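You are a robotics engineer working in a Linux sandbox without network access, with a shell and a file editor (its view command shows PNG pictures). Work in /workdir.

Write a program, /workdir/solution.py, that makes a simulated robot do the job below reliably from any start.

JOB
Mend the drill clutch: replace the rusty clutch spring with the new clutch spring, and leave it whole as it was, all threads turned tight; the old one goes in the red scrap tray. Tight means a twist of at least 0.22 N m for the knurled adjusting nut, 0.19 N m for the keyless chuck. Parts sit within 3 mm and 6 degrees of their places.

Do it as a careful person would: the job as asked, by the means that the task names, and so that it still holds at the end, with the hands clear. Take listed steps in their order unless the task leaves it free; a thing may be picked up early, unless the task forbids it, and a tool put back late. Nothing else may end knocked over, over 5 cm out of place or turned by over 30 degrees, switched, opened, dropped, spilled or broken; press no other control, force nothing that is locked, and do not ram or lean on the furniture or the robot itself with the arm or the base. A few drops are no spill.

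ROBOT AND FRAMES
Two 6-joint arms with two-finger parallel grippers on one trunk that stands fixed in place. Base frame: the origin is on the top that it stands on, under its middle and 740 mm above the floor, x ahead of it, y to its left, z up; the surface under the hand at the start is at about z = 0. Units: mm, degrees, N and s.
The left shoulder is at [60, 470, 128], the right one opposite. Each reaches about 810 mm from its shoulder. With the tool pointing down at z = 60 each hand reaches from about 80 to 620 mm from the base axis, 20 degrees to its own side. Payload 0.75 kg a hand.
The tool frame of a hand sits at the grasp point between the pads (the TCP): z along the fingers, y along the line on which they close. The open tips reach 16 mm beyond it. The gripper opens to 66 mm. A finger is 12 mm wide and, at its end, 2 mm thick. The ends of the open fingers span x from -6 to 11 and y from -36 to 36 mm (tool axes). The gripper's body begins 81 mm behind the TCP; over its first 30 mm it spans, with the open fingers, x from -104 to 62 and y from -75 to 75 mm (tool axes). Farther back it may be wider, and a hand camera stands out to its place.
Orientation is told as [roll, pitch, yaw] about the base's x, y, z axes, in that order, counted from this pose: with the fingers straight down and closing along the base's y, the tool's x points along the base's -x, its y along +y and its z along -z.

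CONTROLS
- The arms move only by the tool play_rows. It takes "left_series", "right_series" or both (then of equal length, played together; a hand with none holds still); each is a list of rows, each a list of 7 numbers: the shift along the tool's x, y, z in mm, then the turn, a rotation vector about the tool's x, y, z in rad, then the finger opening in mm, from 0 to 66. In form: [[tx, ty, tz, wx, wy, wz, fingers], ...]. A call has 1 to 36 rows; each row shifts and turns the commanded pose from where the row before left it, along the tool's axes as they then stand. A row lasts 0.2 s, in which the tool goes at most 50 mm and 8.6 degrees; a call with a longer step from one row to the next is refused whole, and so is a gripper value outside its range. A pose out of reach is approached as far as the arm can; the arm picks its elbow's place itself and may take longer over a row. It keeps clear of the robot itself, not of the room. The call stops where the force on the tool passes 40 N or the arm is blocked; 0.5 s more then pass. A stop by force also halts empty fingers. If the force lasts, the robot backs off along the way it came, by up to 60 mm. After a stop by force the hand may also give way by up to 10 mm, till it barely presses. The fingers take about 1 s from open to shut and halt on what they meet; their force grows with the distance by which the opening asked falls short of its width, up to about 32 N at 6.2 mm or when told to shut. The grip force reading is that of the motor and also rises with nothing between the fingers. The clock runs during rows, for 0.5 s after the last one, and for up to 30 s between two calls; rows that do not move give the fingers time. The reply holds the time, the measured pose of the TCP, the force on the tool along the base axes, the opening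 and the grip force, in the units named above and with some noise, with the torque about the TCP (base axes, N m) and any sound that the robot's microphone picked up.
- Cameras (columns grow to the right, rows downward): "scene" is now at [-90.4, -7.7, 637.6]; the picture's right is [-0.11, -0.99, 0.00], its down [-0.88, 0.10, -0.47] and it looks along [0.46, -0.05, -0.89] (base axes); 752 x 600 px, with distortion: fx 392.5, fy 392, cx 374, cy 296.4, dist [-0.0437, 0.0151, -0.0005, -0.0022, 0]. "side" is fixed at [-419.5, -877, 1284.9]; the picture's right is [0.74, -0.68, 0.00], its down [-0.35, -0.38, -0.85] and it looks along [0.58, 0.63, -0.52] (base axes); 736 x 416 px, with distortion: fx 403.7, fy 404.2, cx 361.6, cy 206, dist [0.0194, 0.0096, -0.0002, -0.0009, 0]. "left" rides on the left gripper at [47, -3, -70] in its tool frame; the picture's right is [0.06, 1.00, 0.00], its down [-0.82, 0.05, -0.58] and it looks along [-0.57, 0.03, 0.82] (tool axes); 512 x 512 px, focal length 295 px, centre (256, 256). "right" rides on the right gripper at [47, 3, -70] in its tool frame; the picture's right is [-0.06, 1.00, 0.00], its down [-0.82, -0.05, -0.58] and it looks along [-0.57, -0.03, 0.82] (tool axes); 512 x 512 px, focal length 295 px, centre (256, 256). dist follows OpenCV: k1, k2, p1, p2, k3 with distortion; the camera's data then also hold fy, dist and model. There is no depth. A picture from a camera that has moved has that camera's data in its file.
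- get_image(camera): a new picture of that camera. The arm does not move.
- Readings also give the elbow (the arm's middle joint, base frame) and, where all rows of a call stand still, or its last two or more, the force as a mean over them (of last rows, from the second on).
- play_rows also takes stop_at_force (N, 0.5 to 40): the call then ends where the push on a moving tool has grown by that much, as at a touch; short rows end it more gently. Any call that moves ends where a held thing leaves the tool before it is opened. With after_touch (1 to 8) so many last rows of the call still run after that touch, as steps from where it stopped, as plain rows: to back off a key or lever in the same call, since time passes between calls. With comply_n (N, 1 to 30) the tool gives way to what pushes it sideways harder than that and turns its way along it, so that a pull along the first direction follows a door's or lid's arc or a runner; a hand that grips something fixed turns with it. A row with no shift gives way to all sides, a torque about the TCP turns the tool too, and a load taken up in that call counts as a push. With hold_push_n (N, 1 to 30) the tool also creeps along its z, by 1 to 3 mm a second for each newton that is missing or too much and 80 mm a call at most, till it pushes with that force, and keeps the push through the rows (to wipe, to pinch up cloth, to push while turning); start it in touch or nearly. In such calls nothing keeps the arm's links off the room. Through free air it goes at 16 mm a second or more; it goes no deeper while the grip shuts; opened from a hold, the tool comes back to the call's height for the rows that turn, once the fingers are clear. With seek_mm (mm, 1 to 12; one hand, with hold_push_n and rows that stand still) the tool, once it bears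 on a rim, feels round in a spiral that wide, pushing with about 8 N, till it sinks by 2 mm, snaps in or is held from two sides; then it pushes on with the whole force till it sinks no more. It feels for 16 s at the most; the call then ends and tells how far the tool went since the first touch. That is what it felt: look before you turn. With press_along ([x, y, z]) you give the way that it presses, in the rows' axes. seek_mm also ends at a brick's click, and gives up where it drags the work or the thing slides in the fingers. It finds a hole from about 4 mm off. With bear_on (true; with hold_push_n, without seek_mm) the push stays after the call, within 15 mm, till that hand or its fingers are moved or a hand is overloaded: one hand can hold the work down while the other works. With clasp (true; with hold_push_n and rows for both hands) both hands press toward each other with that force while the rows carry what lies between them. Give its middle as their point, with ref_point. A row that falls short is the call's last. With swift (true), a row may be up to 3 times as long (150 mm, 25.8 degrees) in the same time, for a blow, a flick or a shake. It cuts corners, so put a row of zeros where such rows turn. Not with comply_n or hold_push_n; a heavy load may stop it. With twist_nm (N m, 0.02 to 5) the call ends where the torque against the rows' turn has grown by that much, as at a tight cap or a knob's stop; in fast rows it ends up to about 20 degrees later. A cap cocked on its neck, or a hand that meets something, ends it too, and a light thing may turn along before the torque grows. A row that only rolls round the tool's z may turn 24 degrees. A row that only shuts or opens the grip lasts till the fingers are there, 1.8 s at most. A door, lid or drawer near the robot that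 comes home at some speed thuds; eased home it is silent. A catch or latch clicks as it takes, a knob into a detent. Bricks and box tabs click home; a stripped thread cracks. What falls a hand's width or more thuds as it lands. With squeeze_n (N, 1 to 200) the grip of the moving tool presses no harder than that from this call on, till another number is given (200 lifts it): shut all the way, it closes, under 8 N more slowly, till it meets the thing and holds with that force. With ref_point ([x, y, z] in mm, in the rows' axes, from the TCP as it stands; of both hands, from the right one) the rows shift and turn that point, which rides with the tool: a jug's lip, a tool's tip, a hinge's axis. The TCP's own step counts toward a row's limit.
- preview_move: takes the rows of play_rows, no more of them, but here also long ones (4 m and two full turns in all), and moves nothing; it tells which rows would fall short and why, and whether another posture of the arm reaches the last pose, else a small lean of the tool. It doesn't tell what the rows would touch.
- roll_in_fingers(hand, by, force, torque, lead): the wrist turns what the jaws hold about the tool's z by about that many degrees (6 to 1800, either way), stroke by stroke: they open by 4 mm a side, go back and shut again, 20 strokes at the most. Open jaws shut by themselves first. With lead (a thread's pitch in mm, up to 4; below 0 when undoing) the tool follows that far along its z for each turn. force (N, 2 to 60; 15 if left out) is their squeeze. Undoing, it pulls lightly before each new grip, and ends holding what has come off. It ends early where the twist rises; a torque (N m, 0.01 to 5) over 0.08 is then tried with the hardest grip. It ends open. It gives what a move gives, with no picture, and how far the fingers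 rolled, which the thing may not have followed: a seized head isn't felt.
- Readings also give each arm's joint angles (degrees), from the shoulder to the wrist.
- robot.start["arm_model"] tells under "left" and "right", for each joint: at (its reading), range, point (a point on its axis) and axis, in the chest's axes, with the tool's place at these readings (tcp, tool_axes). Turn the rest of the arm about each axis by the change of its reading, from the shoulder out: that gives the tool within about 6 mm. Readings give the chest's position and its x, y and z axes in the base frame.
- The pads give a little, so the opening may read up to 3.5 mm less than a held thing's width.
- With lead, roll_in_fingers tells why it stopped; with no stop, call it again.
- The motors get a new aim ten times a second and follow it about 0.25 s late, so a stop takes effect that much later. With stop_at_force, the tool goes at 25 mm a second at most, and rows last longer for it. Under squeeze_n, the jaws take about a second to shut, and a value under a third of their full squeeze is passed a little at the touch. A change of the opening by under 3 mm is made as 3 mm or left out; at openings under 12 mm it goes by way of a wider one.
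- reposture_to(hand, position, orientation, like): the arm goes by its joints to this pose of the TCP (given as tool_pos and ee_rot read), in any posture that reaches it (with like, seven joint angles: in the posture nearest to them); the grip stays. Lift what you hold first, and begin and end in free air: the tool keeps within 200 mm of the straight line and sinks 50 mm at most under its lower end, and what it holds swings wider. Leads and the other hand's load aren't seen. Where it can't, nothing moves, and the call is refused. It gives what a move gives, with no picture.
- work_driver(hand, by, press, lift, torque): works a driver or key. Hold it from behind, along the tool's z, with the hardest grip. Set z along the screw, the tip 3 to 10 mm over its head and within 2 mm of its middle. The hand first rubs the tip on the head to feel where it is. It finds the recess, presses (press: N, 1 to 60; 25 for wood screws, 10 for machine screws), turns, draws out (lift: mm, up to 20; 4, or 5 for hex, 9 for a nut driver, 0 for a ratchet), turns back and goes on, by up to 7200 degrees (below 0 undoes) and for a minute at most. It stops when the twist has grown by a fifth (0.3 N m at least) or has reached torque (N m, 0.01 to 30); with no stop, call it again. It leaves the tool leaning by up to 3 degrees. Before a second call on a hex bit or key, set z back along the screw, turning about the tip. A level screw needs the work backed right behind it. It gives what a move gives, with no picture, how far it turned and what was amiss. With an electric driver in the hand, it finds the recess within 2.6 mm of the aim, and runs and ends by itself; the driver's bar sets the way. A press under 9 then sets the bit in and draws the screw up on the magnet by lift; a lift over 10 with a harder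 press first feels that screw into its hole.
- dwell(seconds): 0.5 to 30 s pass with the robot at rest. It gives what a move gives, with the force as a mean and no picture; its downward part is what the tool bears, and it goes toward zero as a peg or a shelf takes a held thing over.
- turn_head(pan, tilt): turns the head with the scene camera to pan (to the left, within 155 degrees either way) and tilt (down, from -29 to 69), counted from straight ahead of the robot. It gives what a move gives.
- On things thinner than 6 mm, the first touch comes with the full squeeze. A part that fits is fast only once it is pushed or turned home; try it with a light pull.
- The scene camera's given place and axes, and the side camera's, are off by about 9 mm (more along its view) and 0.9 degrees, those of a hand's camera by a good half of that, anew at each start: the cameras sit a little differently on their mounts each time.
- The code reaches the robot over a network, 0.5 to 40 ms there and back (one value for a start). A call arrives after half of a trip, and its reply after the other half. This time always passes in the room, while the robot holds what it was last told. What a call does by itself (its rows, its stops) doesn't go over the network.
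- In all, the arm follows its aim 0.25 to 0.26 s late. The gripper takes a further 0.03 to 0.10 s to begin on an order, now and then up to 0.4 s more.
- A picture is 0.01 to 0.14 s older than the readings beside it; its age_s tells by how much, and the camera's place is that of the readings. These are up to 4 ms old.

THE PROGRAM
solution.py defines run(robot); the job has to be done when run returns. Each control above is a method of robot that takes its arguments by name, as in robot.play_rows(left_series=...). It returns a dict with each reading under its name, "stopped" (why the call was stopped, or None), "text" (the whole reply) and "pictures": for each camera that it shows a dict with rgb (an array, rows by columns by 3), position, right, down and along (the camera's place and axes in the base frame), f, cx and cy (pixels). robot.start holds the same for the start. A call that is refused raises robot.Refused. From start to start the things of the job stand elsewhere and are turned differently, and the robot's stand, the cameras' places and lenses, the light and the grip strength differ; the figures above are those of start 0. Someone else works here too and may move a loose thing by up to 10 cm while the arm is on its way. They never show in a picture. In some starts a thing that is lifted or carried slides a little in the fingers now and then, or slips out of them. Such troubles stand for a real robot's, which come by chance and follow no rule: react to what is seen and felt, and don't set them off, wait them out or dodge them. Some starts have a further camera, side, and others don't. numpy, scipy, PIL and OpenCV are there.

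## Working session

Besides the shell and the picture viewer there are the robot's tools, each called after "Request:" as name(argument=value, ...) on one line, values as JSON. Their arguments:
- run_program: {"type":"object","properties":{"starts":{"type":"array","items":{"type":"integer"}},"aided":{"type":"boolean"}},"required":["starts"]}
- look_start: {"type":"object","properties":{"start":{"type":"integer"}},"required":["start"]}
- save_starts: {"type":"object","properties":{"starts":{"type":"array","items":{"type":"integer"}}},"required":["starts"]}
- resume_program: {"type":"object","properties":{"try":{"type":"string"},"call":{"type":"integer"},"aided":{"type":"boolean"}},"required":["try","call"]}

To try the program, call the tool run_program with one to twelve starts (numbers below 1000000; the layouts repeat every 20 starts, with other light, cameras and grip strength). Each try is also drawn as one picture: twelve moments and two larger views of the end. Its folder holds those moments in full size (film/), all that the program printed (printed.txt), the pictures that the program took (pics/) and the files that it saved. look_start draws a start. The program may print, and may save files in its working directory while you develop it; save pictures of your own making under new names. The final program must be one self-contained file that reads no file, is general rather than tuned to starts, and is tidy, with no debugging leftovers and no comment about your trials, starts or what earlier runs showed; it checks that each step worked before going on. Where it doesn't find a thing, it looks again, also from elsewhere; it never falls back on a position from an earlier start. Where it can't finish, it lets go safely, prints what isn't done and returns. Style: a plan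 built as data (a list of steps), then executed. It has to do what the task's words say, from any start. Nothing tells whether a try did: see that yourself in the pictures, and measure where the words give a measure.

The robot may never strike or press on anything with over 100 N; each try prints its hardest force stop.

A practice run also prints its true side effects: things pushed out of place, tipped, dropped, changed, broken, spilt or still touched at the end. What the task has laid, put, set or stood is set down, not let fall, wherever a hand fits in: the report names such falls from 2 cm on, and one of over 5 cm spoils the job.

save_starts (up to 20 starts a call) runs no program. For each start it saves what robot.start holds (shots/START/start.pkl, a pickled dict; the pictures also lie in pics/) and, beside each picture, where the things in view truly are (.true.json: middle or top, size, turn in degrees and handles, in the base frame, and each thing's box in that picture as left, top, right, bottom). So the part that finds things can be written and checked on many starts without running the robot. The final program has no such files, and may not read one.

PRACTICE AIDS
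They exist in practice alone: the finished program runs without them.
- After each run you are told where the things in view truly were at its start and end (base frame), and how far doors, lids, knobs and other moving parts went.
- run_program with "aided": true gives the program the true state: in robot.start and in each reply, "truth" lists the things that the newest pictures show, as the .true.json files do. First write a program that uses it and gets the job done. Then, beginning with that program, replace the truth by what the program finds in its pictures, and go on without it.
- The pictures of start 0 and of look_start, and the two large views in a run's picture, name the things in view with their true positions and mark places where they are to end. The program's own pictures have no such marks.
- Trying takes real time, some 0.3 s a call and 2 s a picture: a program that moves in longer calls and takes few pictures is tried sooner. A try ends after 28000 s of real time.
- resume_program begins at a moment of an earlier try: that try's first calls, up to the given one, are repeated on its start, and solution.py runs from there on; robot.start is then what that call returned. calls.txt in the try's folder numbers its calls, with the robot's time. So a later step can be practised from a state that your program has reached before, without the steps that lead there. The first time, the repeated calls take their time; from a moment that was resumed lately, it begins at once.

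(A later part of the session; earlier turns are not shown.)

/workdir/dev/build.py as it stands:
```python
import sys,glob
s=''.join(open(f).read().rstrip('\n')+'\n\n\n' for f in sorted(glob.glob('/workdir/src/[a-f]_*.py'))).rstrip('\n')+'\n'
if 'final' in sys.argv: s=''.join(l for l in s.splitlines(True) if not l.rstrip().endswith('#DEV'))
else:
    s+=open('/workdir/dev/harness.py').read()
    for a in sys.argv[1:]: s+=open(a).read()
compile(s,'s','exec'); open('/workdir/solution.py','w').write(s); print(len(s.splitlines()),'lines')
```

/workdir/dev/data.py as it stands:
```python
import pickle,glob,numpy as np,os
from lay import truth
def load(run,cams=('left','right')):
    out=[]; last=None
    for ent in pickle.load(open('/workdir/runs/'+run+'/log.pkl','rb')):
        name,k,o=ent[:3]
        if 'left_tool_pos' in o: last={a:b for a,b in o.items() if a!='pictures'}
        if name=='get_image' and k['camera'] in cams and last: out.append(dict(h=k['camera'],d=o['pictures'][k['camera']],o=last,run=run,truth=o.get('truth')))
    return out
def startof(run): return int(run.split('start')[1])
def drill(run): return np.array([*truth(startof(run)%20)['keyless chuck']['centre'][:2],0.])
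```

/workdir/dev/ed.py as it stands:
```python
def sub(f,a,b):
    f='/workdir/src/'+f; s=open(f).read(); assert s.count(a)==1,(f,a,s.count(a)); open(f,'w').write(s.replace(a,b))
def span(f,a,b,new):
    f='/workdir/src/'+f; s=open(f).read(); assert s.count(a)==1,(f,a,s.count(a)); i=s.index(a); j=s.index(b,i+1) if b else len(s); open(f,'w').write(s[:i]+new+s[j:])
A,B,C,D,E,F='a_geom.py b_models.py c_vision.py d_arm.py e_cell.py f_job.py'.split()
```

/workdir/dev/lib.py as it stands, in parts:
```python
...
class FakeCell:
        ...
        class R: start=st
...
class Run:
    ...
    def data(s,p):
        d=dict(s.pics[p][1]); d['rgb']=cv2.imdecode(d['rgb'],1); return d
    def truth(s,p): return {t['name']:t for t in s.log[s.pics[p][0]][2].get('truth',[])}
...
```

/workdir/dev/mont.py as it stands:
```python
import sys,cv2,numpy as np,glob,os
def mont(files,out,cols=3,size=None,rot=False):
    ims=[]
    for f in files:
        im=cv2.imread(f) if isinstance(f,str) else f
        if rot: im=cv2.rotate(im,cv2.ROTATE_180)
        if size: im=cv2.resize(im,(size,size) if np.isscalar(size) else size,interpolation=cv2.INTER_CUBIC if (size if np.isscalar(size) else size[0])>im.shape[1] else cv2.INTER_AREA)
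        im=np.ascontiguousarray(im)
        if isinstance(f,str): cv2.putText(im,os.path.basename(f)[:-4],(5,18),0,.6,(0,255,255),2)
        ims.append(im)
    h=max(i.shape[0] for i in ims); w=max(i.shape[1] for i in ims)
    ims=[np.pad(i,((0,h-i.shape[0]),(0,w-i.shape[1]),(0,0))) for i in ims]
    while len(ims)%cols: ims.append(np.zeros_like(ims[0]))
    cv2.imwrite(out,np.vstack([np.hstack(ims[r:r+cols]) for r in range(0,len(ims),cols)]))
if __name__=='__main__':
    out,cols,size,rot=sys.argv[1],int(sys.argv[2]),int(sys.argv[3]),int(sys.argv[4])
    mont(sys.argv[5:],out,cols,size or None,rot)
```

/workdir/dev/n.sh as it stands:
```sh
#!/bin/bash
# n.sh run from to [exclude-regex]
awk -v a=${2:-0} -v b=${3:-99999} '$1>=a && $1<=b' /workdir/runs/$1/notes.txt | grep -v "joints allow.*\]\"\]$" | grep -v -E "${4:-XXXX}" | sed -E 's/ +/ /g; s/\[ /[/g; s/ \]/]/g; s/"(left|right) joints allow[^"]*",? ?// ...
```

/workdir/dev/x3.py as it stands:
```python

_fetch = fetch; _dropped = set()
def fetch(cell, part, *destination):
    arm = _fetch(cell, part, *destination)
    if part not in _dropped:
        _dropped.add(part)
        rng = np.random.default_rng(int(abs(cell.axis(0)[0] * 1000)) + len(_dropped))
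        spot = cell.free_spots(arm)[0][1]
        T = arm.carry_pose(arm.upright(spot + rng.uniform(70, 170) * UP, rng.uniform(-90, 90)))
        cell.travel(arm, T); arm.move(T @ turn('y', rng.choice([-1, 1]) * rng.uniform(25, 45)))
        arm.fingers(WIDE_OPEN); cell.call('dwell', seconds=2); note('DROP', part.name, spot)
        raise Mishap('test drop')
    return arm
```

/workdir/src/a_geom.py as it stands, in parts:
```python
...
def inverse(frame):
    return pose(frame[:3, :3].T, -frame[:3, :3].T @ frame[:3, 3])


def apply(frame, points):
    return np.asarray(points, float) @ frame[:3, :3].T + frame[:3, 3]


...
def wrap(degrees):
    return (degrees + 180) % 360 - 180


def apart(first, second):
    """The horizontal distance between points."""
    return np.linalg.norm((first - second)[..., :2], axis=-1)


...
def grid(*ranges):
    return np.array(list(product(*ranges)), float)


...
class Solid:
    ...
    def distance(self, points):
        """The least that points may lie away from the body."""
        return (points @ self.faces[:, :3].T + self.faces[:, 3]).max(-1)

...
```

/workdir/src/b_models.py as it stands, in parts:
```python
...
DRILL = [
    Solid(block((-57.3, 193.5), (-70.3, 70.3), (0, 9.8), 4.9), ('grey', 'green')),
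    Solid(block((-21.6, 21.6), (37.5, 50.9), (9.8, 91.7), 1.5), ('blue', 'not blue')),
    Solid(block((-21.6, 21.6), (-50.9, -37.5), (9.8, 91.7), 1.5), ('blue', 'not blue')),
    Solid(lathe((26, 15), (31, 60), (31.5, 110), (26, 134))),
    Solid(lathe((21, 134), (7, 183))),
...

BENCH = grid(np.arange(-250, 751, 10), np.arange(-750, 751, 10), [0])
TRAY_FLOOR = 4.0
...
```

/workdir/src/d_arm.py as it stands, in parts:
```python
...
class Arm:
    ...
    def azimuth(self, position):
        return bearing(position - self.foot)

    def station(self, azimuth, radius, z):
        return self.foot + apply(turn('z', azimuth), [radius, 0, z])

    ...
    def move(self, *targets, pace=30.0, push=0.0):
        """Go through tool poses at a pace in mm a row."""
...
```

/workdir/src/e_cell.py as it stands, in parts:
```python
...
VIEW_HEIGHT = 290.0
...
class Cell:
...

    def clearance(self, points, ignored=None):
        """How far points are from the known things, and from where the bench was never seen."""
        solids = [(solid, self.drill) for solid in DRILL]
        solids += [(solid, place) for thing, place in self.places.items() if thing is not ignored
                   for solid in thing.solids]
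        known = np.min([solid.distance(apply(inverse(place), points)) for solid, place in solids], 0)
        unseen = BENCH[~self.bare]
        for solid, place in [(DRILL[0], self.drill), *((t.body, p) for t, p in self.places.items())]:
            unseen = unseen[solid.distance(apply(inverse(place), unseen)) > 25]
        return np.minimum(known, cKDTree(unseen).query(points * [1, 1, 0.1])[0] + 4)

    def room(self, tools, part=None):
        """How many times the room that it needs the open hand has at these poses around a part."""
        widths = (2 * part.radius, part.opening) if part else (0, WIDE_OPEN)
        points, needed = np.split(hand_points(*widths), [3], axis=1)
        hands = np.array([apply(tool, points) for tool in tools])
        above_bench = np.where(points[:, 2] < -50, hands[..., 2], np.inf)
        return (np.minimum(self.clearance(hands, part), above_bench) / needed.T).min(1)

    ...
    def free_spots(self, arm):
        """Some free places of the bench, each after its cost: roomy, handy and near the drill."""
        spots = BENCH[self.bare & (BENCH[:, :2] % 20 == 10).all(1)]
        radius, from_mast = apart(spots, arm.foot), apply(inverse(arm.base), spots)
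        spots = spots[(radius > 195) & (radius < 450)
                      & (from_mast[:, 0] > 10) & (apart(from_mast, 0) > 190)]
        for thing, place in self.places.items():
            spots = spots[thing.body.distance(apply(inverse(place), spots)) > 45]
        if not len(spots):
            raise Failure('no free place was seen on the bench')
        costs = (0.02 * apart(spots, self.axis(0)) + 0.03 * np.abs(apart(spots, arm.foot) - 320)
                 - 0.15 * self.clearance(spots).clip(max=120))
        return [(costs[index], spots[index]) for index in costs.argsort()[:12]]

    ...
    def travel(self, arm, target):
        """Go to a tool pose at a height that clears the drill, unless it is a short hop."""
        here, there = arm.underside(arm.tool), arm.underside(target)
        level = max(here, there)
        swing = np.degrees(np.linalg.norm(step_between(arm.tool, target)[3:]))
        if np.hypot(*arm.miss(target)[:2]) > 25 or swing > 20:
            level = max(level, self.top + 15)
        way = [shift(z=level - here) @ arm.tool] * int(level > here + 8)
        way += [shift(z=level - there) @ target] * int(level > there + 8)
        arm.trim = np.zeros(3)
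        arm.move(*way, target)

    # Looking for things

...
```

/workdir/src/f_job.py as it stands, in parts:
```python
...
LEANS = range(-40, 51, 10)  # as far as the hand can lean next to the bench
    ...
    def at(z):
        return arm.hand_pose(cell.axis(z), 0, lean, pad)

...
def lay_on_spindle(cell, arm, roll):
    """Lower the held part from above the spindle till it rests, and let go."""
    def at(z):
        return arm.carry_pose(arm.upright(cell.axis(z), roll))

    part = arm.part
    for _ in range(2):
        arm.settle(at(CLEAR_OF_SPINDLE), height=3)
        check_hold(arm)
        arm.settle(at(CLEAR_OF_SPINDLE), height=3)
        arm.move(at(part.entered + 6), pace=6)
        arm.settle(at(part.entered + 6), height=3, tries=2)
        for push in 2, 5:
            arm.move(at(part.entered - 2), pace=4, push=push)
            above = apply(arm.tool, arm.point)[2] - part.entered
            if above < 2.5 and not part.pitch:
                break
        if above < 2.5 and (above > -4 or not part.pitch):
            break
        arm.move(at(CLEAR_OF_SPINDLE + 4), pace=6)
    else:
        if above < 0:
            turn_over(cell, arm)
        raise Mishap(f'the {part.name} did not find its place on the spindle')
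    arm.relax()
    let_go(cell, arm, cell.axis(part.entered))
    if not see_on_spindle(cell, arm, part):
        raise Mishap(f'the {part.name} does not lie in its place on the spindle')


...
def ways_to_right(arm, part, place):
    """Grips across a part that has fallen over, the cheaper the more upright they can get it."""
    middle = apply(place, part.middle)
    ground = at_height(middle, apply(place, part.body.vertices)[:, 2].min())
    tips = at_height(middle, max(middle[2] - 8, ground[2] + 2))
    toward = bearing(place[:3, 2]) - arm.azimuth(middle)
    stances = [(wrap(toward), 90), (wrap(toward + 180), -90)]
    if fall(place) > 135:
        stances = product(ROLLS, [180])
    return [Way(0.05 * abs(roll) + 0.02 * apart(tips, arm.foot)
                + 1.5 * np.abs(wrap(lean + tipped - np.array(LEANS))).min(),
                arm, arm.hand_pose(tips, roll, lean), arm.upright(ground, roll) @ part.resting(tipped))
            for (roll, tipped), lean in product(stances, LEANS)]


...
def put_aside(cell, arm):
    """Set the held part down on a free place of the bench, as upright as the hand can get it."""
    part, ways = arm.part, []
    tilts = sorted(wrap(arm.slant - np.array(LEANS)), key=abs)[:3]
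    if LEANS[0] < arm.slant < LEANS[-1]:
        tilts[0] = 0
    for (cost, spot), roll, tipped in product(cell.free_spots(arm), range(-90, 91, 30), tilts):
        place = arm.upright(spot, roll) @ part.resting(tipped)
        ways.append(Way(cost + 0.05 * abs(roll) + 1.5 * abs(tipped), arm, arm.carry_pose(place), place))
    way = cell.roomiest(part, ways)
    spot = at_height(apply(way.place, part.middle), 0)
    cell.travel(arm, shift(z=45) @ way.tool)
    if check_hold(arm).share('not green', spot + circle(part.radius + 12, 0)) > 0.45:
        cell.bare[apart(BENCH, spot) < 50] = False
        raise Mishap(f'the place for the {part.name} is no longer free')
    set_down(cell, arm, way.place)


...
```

View /workdir/pics/a.png

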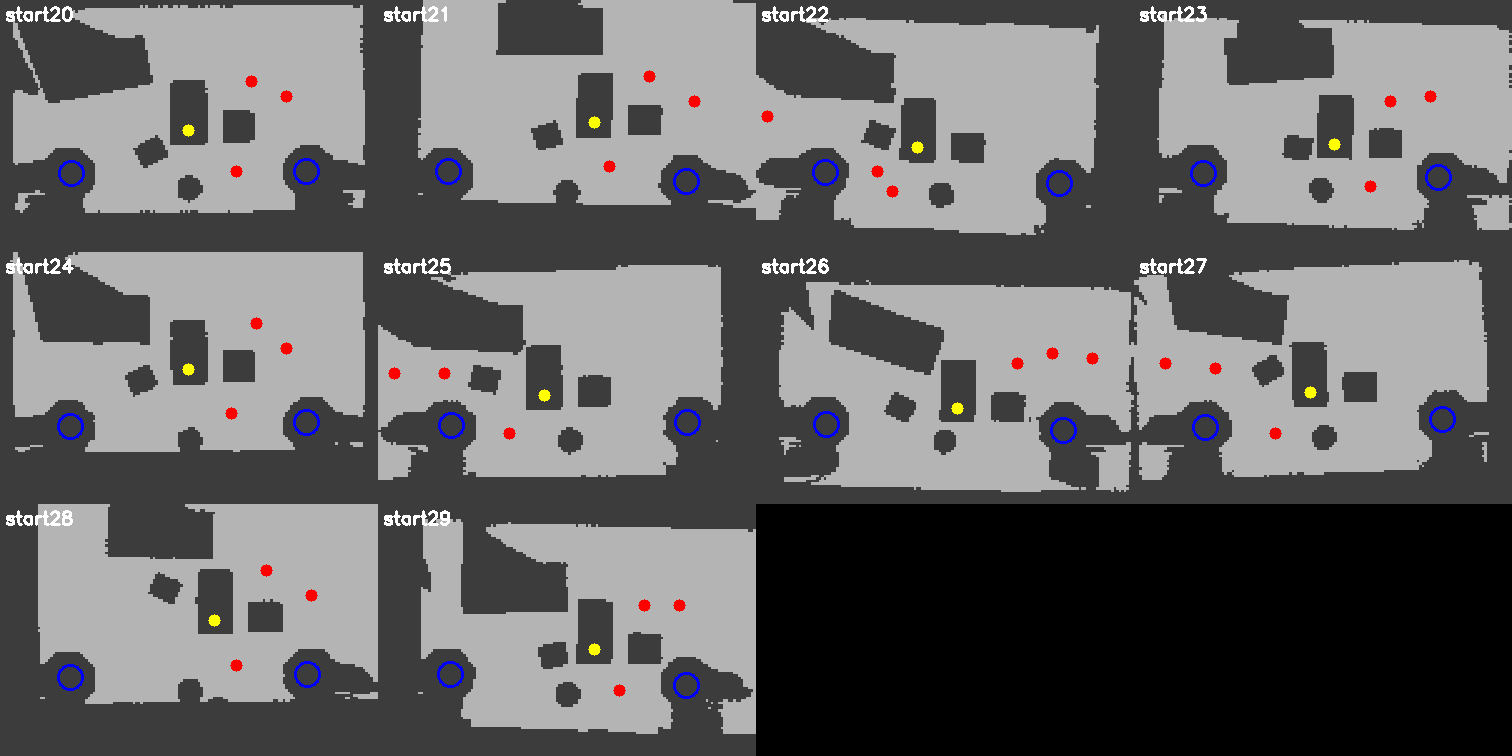

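```bash
cd /workdir/dev; cat > e42.py <<'E'
from ed import *
sub(B,"BENCH = grid(np.arange(-250, 751, 10), np.arange(-750, 751, 10), [0])","BENCH = grid(np.arange(-200, 801, 10), np.arange(-800, 801, 10), [0])")
span(E,"    def clearance(","    def room(",'''    def gap_to_unknown(self, points):
        """How far points are from where neither the bare bench nor a known thing was seen."""
        unseen = BENCH[~self.bare]
        known = [(thing.body, place) for thing, place in self.places.items()]
        for solid, place in (DRILL[0], self.drill), *known:
            unseen = unseen[solid.distance(apply(inverse(place), unseen)) > 25]
        return cKDTree(unseen).query(points * np.array([1, 1, 0.1]))[0] + 4

    def clearance(self, points, ignored=None):
        solids = [(solid, self.drill) for solid in DRILL]
        solids += [(solid, place) for thing, place in self.places.items() if thing is not ignored
                   for solid in thing.solids]
        gaps = [solid.distance(apply(inverse(place), points)) for solid, place in solids]
        return np.min([*gaps, self.gap_to_unknown(points)], axis=0)

''')
sub(E,"(BENCH[:, :2] % 20 == 10).all(1)","(BENCH[:, :2] % 30 == 0).all(1)")
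sub(E,"costs.argsort()[:12]","costs.argsort()[:20]")
sub(E,'''        """Go to a tool pose at a height that clears the drill, unless it is a short hop."""
''','''        """Go to a tool pose at a height that clears what is on the way, unless it is a short hop."""
''')
sub(E,'''            level = max(level, self.top + 15)
''','''            level = max(level, self.top + 15)
            ends = [(arm.azimuth(tool[:3, 3]), apart(tool[:3, 3], arm.foot), 0)
                    for tool in (arm.tool, target)]
            track = [arm.station(*polar) for polar in np.linspace(*ends, 12)]
            if self.drill is None or self.gap_to_unknown(track).min() < 45:
                level = max(level, VIEW_HEIGHT - 10)
''')
sub(F,"+ 1.5 * np.abs(wrap(lean + tipped - np.array(LEANS))).min(),","+ 4 * np.abs(wrap(lean + tipped - np.array(LEANS))).min(),")
sub(F,"0.05 * abs(roll) + 1.5 * abs(tipped)","0.05 * abs(roll) + 4 * abs(tipped)")
sub(F,'''        for push in 2, 5:
            arm.move(at(part.entered - 2), pace=4, push=push)
            above = apply(arm.tool, arm.point)[2] - part.entered
''','''        for push, depth in (2, 2), (5, 5 if part in cell.tumbled else 2):
            arm.move(at(part.entered - depth), pace=4, push=push)
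            above = apply(arm.tool, arm.point)[2] - part.entered
''')
E
python3 e42.py; cd ..; python3 dev/build.py dev/x3.py; python3 dev/names.py
```

```text
1834 lines
undefined {'part', 'self'} unused set()
unused attrs {'__init__', '__post_init__', '__getattr__'}
unknown attrs set()
```

Request:
run_program(starts=[41,42,44,47,49,55], aided=true)

```text
start 41: the program ran to its end; ended at 792 s after 523 calls; force stops 0; side effects: none; picture: runs/042_start41/film.png
truly, at the start (base frame, mm): clutch spring middle [220.0, 87.0, 12.0], turned -72.0 degrees; clutch collar middle [280.0, -100.0, 154.0], turned -90.0 degrees; keyless chuck middle [280.0, -100.0, 206.0], turned -90.0 degrees; red scrap tray top [290.0, -300.0, 4.0], turned -90.0 degrees; scrap tray middle [290.0, -300.0, 13.0], turned -90.0 degrees
truly, at the end (base frame, mm): clutch spring middle [280.0, -101.0, 148.0], turned 69.0 degrees; clutch collar middle [280.0, -100.0, 154.0], turned -90.0 degrees; keyless chuck middle [280.0, -100.0, 206.0], turned 75.0 degrees; rusty clutch spring middle [291.0, -299.0, 12.0], turned 171.0 degrees; red scrap tray top [290.0, -300.0, 4.0], turned -90.0 degrees; scrap tray middle [290.0, -300.0, 13.0], turned -90.0 degrees
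Setback: test drop.
Setback: test drop.
Setback: test drop.
Setback: test drop.
Setback: test drop.
The new spring is in, the drill is whole and tight, and the old spring is scrapped.
clock 791.7 calls 523 pics 107 cpu 52

start 42: the program ran to its end; ended at 905 s after 598 calls; force stops 1, the hardest at 40 N; side effects: none; picture: runs/042_start42/film.png
truly, at the start (base frame, mm): clutch spring middle [220.0, 258.0, 12.0], turned -108.0 degrees; clutch collar middle [180.0, 100.0, 154.0], turned -90.0 degrees; keyless chuck middle [180.0, 100.0, 206.0], turned -90.0 degrees; red scrap tray top [190.0, -100.0, 4.0], turned -90.0 degrees; leaflet middle [454.0, 416.0, 133.0], turned -91.0 degrees; spares tray middle [220.0, 258.0, 6.0], turned -108.0 degrees
truly, at the end (base frame, mm): clutch spring middle [180.0, 101.0, 148.0], turned -115.0 degrees; clutch collar middle [180.0, 100.0, 154.0], turned -38.0 degrees; keyless chuck middle [180.0, 100.0, 206.0], turned 44.0 degrees; rusty clutch spring middle [189.0, -99.0, 12.0], turned -132.0 degrees; red scrap tray top [190.0, -100.0, 4.0], turned -90.0 degrees; leaflet middle [468.0, 417.0, 133.0], turned -92.0 degrees; spares tray middle [220.0, 258.0, 6.0], turned -108.0 degrees
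Setback: test drop.
Setback: test drop.
Setback: the collar is no longer where it was.
Setback: the collar is no longer where it was.
Setback: test drop.
Setback: test drop.
Setback: test drop.
Setback: the left arm was stopped: stopped in row 4 (left hand): the force on the tool passed its limit at 40 N (the readings are from after the stop); the commanded pose is now the measured one.
The new spring is in, the drill is whole and tight, and the old spring is scrapped.
clock 905.1 calls 598 pics 128 cpu 63

start 44: the program ran to its end; ended at 755 s after 514 calls; force stops 0; side effects: none; picture: runs/042_start44/film.png
truly, at the start (base frame, mm): clutch spring middle [240.0, 191.0, 12.0], turned -65.0 degrees; clutch collar middle [280.0, 0.0, 154.0], turned -90.0 degrees; keyless chuck middle [280.0, 0.0, 206.0], turned -90.0 degrees; red scrap tray top [290.0, -200.0, 4.0], turned -90.0 degrees; leaflet middle [482.0, 367.0, 133.0], turned -91.0 degrees; scrap tray middle [290.0, -200.0, 13.0], turned -90.0 degrees; spares tray middle [240.0, 191.0, 6.0], turned -65.0 degrees
truly, at the end (base frame, mm): clutch spring middle [279.0, 1.0, 148.0], turned 35.0 degrees; knurled adjusting nut middle [280.0, 0.0, 162.0], turned -31.0 degrees; clutch collar middle [280.0, 0.0, 154.0], turned -92.0 degrees; keyless chuck middle [280.0, 0.0, 206.0], turned -33.0 degrees; rusty clutch spring middle [288.0, -201.0, 12.0], turned 54.0 degrees; red scrap tray top [290.0, -200.0, 4.0], turned -90.0 degrees; leaflet middle [482.0, 367.0, 133.0], turned -91.0 degrees; scrap tray middle [290.0, -200.0, 13.0], turned -90.0 degrees; spares tray middle [240.0, 191.0, 6.0], turned -65.0 degrees
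Setback: test drop.
Setback: test drop.
Setback: test drop.
Setback: test drop.
Setback: test drop.
The new spring is in, the drill is whole and tight, and the old spring is scrapped.
clock 755.4 calls 514 pics 98 cpu 48

start 47: the program ran to its end; ended at 794 s after 519 calls; force stops 0; side effects: none; picture: runs/042_start47/film.png
truly, at the start (base frame, mm): clutch spring middle [275.0, 213.0, 12.0], turned -60.0 degrees; clutch collar middle [180.0, 50.0, 154.0], turned -90.0 degrees; keyless chuck middle [180.0, 50.0, 206.0], turned -90.0 degrees; red scrap tray top [190.0, -150.0, 4.0], turned -90.0 degrees; spares tray middle [275.0, 213.0, 6.0], turned -60.0 degrees; leaflet middle [511.0, 344.0, 133.0], turned -101.0 degrees
truly, at the end (base frame, mm): clutch spring middle [180.0, 51.0, 148.0], turned 46.0 degrees; clutch collar middle [180.0, 50.0, 154.0], turned -91.0 degrees; keyless chuck middle [180.0, 50.0, 206.0], turned -124.0 degrees; rusty clutch spring middle [190.0, -150.0, 12.0], turned -142.0 degrees; red scrap tray top [190.0, -150.0, 4.0], turned -90.0 degrees; leaflet middle [511.0, 344.0, 133.0], turned -101.0 degrees; spares tray middle [275.0, 213.0, 6.0], turned -60.0 degrees
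Setback: test drop.
Setback: test drop.
Setback: test drop.
Setback: test drop.
Setback: test drop.
The new spring is in, the drill is whole and tight, and the old spring is scrapped.
clock 794.3 calls 519 pics 105 cpu 54

start 49: the program ran to its end; ended at 498 s after 323 calls; force stops 0; side effects: none; picture: runs/042_start49/film.png
truly, at the start (base frame, mm): clutch spring middle [151.0, 64.0, 12.0], turned -75.0 degrees; clutch collar middle [180.0, -100.0, 154.0], turned -90.0 degrees; keyless chuck middle [180.0, -100.0, 206.0], turned -90.0 degrees; red scrap tray top [190.0, -300.0, 4.0], turned -90.0 degrees; leaflet middle [412.0, 230.0, 133.0], turned -87.0 degrees; scrap tray middle [190.0, -300.0, 13.0], turned -90.0 degrees
truly, at the end (base frame, mm): clutch spring middle [-74.0, 572.0, 16.0], turned -58.0 degrees; knurled adjusting nut middle [352.0, -490.0, 6.0], turned -136.0 degrees; clutch collar middle [377.0, -342.0, 20.0], turned -166.0 degrees; keyless chuck middle [15.0, -212.0, 32.0], turned 149.0 degrees; rusty clutch spring middle [188.0, -303.0, 12.0], turned -179.0 degrees; red scrap tray top [190.0, -299.0, 4.0], turned -90.0 degrees; leaflet middle [412.0, 230.0, 133.0], turned -87.0 degrees; scrap tray middle [190.0, -299.0, 13.0], turned -90.0 degrees
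Setback: test drop.
Setback: test drop.
Setback: test drop.
Setback: test drop.
Setback: test drop.
Setback: the new spring does not lie in its place on the spindle.
Setback: the fingers missed the new spring.
Setback: the new spring is not seen on the spindle.
Setback: the new spring is not seen on the spindle.
Setback: the new spring is not seen on the spindle.
Setback: the new spring is not seen on the spindle.
Could not put the new spring on: it went wrong again and again.
Not done: put the new spring on; put the nut on; screw the nut tight; put the collar on; press the collar home; put the chuck on; screw the chuck tight.
clock 498.0 calls 323 pics 75 cpu 34

start 55: the program ran to its end; ended at 934 s after 593 calls; force stops 0; side effects: none; picture: runs/042_start55/film.png
truly, at the start (base frame, mm): clutch spring middle [138.0, 169.0, 12.0], turned -65.0 degrees; clutch collar middle [230.0, 0.0, 154.0], turned -90.0 degrees; keyless chuck middle [230.0, 0.0, 206.0], turned -90.0 degrees; red scrap tray top [240.0, -200.0, 4.0], turned -90.0 degrees; leaflet middle [527.0, 317.0, 133.0], turned -79.0 degrees; scrap tray middle [240.0, -200.0, 13.0], turned -90.0 degrees
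truly, at the end (base frame, mm): clutch collar middle [230.0, 0.0, 154.0], turned 142.0 degrees; keyless chuck middle [230.0, 0.0, 206.0], turned -141.0 degrees; rusty clutch spring middle [237.0, -199.0, 12.0], turned 107.0 degrees; red scrap tray top [240.0, -200.0, 4.0], turned -90.0 degrees; leaflet middle [527.0, 317.0, 133.0], turned -79.0 degrees; scrap tray middle [240.0, -200.0, 13.0], turned -90.0 degrees
Setback: test drop.
Setback: test drop.
Setback: the collar is no longer where it was.
Setback: test drop.
Setback: test drop.
Setback: test drop.
The new spring is in, the drill is whole and tight, and the old spring is scrapped.
clock 933.8 calls 593 pics 126 cpu 66
```

```bash
cd /workdir; grep -n "MISHAP\|DROP" runs/042_start49/notes.txt | tail -8 | cut -c1-100; W=150 dev/n.sh 042_start49 425 470 "drill|TEXT|tray|spot|resting|settle" | sed -E 's/miss (\[[^]]*\]) \[[^]]*\]/miss \1/' | tail -48
```

```text
467: 435.9 c269 p60  DROP new spring [ 270. -660.    0.]
468: 435.9 c269 p60  MISHAP test drop
521: 467.9 c296 p68  MISHAP the new spring does not lie in its place on the spindle
535: 478.0 c305 p70  MISHAP the fingers missed the new spring
541: 481.1 c309 p71  MISHAP the new spring is not seen on the spindle
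547: 485.2 c313 p72  MISHAP the new spring is not seen on the spindle
553: 488.2 c317 p73  MISHAP the new spring is not seen on the spindle
559: 491.8 c321 p74  MISHAP the new spring is not seen on the spindle
 430.4 c266 p60 TRUTH clutch spring [303.0, -642.0, 164.0] [155.0, 173.0] tilt 3 yaw -127.00
 430.4 c266 p60 move right 34 [268.6 -659.3 155.3] miss [-1.4 0.7 -0.8]
 432.3 c267 p60 TRUTH clutch spring [298.0, -639.0, 170.0] [153.0, 187.0] tilt 39 yaw -126.00
 432.3 c267 p60 move right 7 [258.4 -652.2 162.7] miss [0.7 -0.6 -0.8]
 433.4 c268 p60 TRUTH clutch spring [200.0, -578.0, 8.0] [0.0, 16.0] tilt 0 yaw -129.00
 433.4 c268 p60 fingers 66.00 66.00 [264.2 -656. 165.8]
 435.9 c269 p60 DROP new spring [270. -660. 0.]
 435.9 c269 p60 MISHAP test drop
 437.2 c270 p60 fingers 52 51.60 [264.4 -656.2 165.9]
 438.1 c271 p60 fingers 66.00 65.60 [264.5 -656.2 165.9]
 440.5 c272 p60 move right 9 [212.4 -617.1 203.] miss [-1. 0.8 -0.]
 440.5 c273 p61 found new spring 1.87 [167.3 -590.3 7.5] 0.00 0.00
 440.5 c273 p61 roomiest right 1.82 1.45 [169.6 -592.2 3.] roll 0.00 lean -0.00 fall 0.00
 443.7 c274 p61 move right 9 [168.2 -592.4 40.7] miss [-1.4 -0.2 0.7]
 443.7 c275 p62 found new spring 1.95 [168.8 -591.8 7.5] 0.00 0.00
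 445.3 c276 p62 fingers 52 50.80 [167.3 -592.1 39.]
 446.1 c278 p63 match new spring 0.71 [168.8 -591.8 0.] [169.2 -591.4 -0.]
 447.2 c279 p63 move right 2 [170.8 -592.7 5.2] miss [-0.7 0.6 0.2]
 447.2 c280 p64 match new spring 0.66 [169.2 -591.4 -0.] [170.1 -591.7 -2.]
 450.8 c283 p64 TRUTH clutch spring [200.0, -577.0, 8.0] [0.0, 16.0] tilt 0 yaw -129.00
 450.8 c283 p64 fingers 0 31.20 [173.7 -594.6 1.3]
 452.1 c284 p64 TRUTH clutch spring [201.0, -578.0, 33.0] [25.0, 42.0] tilt 0 yaw -129.00
 452.1 c284 p64 move right 4 [170.7 -591.8 23.3] miss [0.7 -0.1 0.3]
 452.1 c285 p65 hold new spring 0.60 0.60 [5.1 -0.4 18.] change [-0.5 -0.4 1.3] 1.33
 458.3 c286 p65 TRUTH clutch spring [179.0, -100.0, 207.0] [198.0, 215.0] tilt 1 yaw -22.00
 458.3 c286 p65 move right 26 [170. -108.8 197.1] miss [-0.2 0.4 0.1]
 458.3 c287 p66 hold new spring 0.54 0.60 [-0.6 0.2 23.8] change [5.8 0.2 -5.7] -15.52
 459.9 c288 p66 TRUTH clutch spring [179.0, -102.0, 207.0] [195.0, 219.0] tilt 14 yaw -21.00
 459.9 c289 p67 hold new spring 0.57 0.71 [0.8 0.5 39.5] change [-5.3 0.5 -14.9] -14.98
 461.4 c290 p67 TRUTH clutch spring [182.0, -93.0, 221.0] [208.0, 235.0] tilt 20 yaw -21.00
 463.7 c291 p67 TRUTH clutch spring [184.0, -89.0, 178.0] [158.0, 197.0] tilt 58 yaw -23.00
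 463.7 c291 p67 move right 9 [170.4 -109.2 146.6] miss [0.2 -0. 0.6]
 464.4 c292 p67 TRUTH clutch spring [184.0, -89.0, 177.0] [158.0, 197.0] tilt 58 yaw -23.00
 466.3 c293 p67 TRUTH clutch spring [184.0, -87.0, 175.0] [154.0, 196.0] tilt 67 yaw -23.00
 466.3 c293 p67 move right 4 [170.2 -108.7 138.4] miss [0.1 0.6 0.4]
 467.0 c294 p67 TRUTH clutch spring [184.0, -87.0, 175.0] [154.0, 196.0] tilt 68 yaw -23.00
 467.9 c295 p67 TRUTH clutch spring [163.0, 191.0, 16.0] [-6.0, 38.0] tilt 90 yaw 122.00
 467.9 c295 p67 fingers 52 51.60 [174.9 -97. 158.5]
 467.9 c296 p68 TRUTH clutch spring [161.0, 194.0, 16.0] [-5.0, 37.0] tilt 90 yaw 122.00
 467.9 c296 p68 match new spring 0.57 [170.1 -109.2 140.] [172.2 -108. 151.5]
 467.9 c296 p68 MISHAP the new spring does not lie in its place on the spindle
 469.1 c297 p68 TRUTH clutch spring [-3.0, 457.0, 16.0] [-1.0, 33.0] tilt 90 yaw -58.00
 469.1 c297 p68 fingers 66.00 65.60 [174.7 -97.2 159.3]
```

```bash
cd /workdir; t=$(grep "MISHAP the left arm" runs/042_start42/notes.txt | awk '{print int($1)}'); W=170 dev/n.sh 042_start42 $((t-22)) $((t+14)) "drill|TEXT|tray|resting|settle" | sed -E 's/miss (\[[^]]*\]) \[[^]]*\]/miss \1/' | tail -30; python3 - <<'E'
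import sys; sys.path.insert(0,'/workdir/dev')
import pickle
d=pickle.load(open('/workdir/runs/042_start42/log.pkl','rb')); last=None
for i,(n,k,o) in enumerate(d[1]):
    for t in o.get('truth',[]):
        if t['name']=='leaflet' and t['centre']!=last: last=t['centre']; print(i,o.get('clock'),last,t['size'])
E
```

```text
 533.6 c333 p81 move left 17 [268.4 449.4 132.8] miss [-1.6 -0.6 -0.8]
 535.5 c334 p81 TRUTH clutch spring [275.0, 445.0, 147.0] [129.0, 165.0] tilt 40 yaw -100.00
 535.5 c334 p81 move left 7 [281.5 449.6 137.4] miss [-1.3 0.6 0.6]
 536.6 c335 p81 TRUTH clutch spring [340.0, 442.0, 8.0] [0.0, 16.0] tilt 180 yaw -74.00
 536.6 c335 p81 fingers 66.00 65.70 [280.8 450. 140.5]
 539.1 c336 p81 DROP new spring [270. 450. 0.]
 539.1 c336 p81 MISHAP test drop
 540.2 c337 p81 fingers 52 52.10 [281.1 449.6 140.5]
 541.1 c338 p81 fingers 66.00 66.00 [281.1 449.6 140.4]
 543.9 c339 p81 move left 11 [233.3 456.3 203.] miss [-0.1 0.4 -0.]
 543.9 c340 p82 spot new spring 0.84 [331.3 443.9 2.]
 543.9 c340 p82 found new spring 1.53 [338.8 443.9 7.5] 0.00 0.00
 543.9 c340 p82 roomiest left 2.79 1.37 [341.8 443.6 3.] roll 0.00 lean -0.00 fall 0.00
 548.5 c341 p82 move left 17 [342. 442.6 41.] miss [0.2 -0.9 1.]
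 548.5 c342 p83 spot new spring 0.81 [338.8 443.9 2.]
 548.5 c342 p83 found new spring 1.83 [340.3 442.4 7.5] 0.00 0.00
 550.7 c343 p83 fingers 52 51.00 [341.9 442.2 40.6]
 552.9 c347 p84 match new spring 0.76 [340.3 442.4 0.] [340.9 442.7 0.]
 554.7 c348 p84 move left 4 [353.3 441.1 18.4] miss [9.4 -1.2 13.4] stopped in row 4 (left hand): the force on the tool passed its limit at 40 N (the 
 554.7 c348 p84 MISHAP the left arm was stopped: stopped in row 4 (left hand): the force on the tool passed its limit at 40 N (the readings are from after the stop); the 
 555.6 c349 p84 fingers 66.00 66.00 [353.3 441.1 18.4]
 560.1 c351 p84 move left 16 [283.4 449.3 203.2] miss [-0.9 -0.4 0.2]
 560.1 c352 p85 spot new spring 0.98 [338.9 444.7 2.]
 560.1 c352 p85 found new spring 1.97 [339.6 443.2 7.5] 0.00 0.00
 560.1 c352 p85 roomiest left 4.30 1.38 [342.4 444.4 3.] roll 29.70 lean -0.00 fall 0.00
 565.0 c353 p85 move left 18 [342.4 444.1 39.1] miss [0. -0.3 -0.9]
 565.0 c354 p86 spot new spring 0.96 [339.6 443.2 2.]
 565.0 c354 p86 found new spring 1.92 [341.1 443.2 7.5] 0.00 0.00
 566.4 c355 p86 fingers 52 52.40 [341.7 444. 37.8]
 567.2 c357 p87 match new spring 0.73 [341.1 443.2 0.] [341.1 443. 0.]
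0 0.8 [454.0, 416.0, 133.0] [420.0, 193.0, 265.0]
343 551.5 [461.0, 416.0, 133.0] [420.0, 193.0, 265.0]
347 554.7 [466.0, 416.0, 133.0] [420.0, 193.0, 265.0]
360 570.0 [467.0, 416.0, 133.0] [420.0, 193.0, 265.0]
361 570.7 [468.0, 416.0, 133.0] [420.0, 193.0, 265.0]
363 573.3 [468.0, 417.0, 133.0] [420.0, 193.0, 265.0]
```

```bash
cd /workdir/dev; cat v.py | head -30; python3 v.py 4 042_start49 65 66 67 68
```

```text
from lib import *
# v.py cols run p p ... [run p ...]
ims=[]
for a in sys.argv[2:]:
    if 'start' in a: R=Run(a); continue
    p=int(a); pic=R.picture(p)
    sets=[(rims(pic,PARTS[n],T),(255,0,255)) for q,n,T,_ in R.show if q==p][-1:]
    im=np.ascontiguousarray(overlay(pic,sets,rot=pic.distortion is None)); cv2.putText(im,R.name[:3]+'_'+R.name[9:]+':'+a,(5,18),0,.6,(0,255,255),2); ims.append(im)
mont(ims,'/workdir/pics/a.png',int(sys.argv[1]))Traceback (most recent call last):
  File "/workdir/dev/v.py", line 8, in <module>
    im=np.ascontiguousarray(overlay(pic,sets,rot=pic.distortion is None)); cv2.putText(im,R.name[:3]+'_'+R.name[9:]+':'+a,(5,18),0,.6,(0,255,255),2); ims.append(im)
                                                 ^^^^^^^^^^^^^^
AttributeError: 'Picture' object has no attribute 'distortion'
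```

View /workdir/pics/a.png

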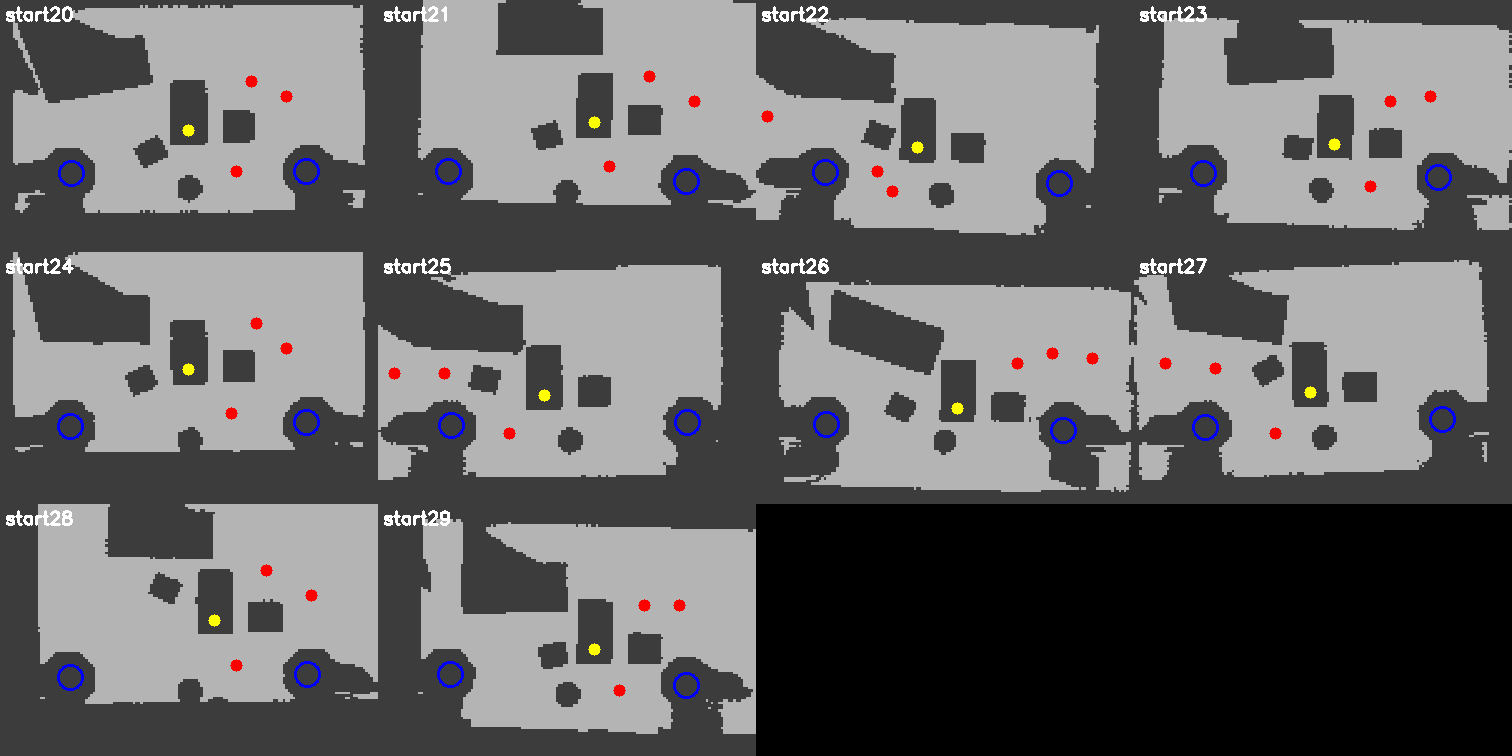

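```bash
cd /workdir/dev; sed -i 's/rot=pic.distortion is None/k=2,crop=((256,215),200)/' v.py; python3 v.py 4 042_start49 65 66 67 68
```

```text
(no output)
```

View /workdir/pics/a.png

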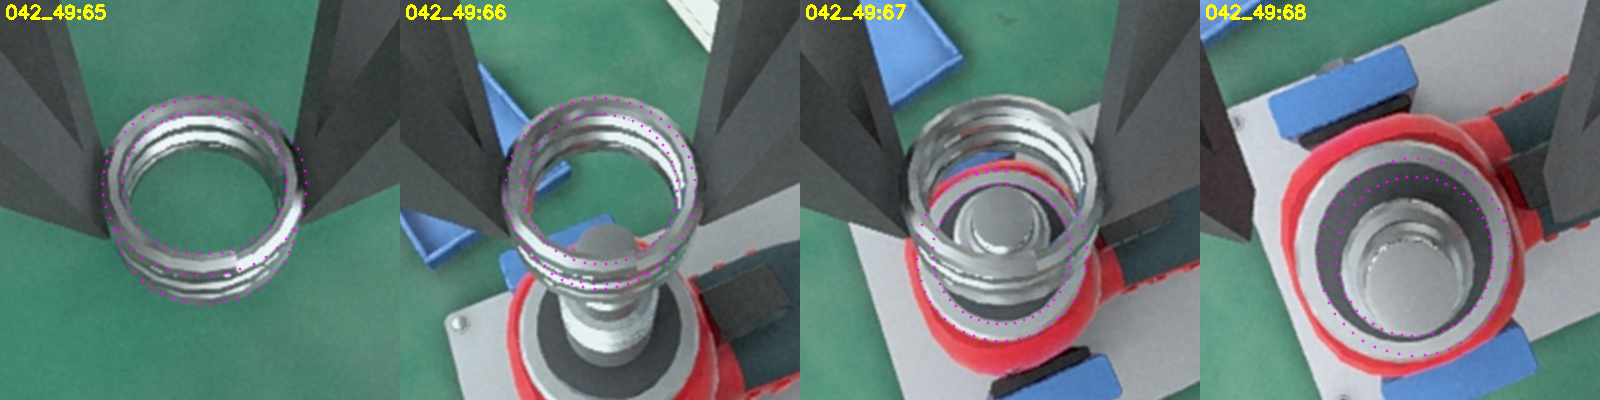

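```bash
cd /workdir/dev; ls -d ../runs/*/log.pkl | cut -d/ -f3 | cut -c1-3 | uniq -c | tr '\n' ' '; cat > an42.py <<'E'
from lib import *
import re
NAMES={'chuck':'keyless chuck','collar':'clutch collar','adjusting nut':'knurled adjusting nut','rusty spring':'rusty clutch spring','new spring':'clutch spring'}
out=[]
for f in sorted(glob.glob('/workdir/runs/0[234]*/log.pkl')):
    name=f.split('/')[-2]
    try: R=Run(name)
    except Exception: continue
    if not R.poses: continue
    lay=truth(int(name.split('start')[1])%20); ax=np.array(lay['keyless chuck']['centre'])*[1,1,0]
    seen=set(); prev=None
    for p,m in sorted(R.poses.items()):
        if not m.get('part') or 'hold' not in m: prev=None; continue
        t=R.truth(p).get(NAMES[m['part']])
        sh=[T for q,n,T,_ in R.show if q==p and n==m['part']]
        if t is None or not sh: continue
        tool=m['pose']@inverse(m['mount']); mid=apply(inverse(tool)@m['drill'],np.array(t['centre'])-ax)
        d=R.data(p); d['rgb']=cv2.imencode('.png',d['rgb'])[1]
        out.append(dict(run=name,p=p,data=d,m=m,found=m['mount']@sh[0],mid=mid,tilt=t.get('tilt'),tool=tool,first=prev is None,near=apart(tool[:3,3],m['drill'][:3,3])))
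        prev=p
pickle.dump(out,open('/workdir/dev/holds.pkl','wb')); print(len(out))
E
python3 an42.py
```

```text
      1 002       1 003       1 004       1 005       1 006       1 007       1 008       1 009       1 010       1 011       1 012       1 013       1 014       1 015       1 016       1 017       1 018       6 019       2 021       6 022       1 023       2 024      12 025       8 026       4 027       4 028       6 029       4 032       3 034      10 040      10 041       6 042 852
```

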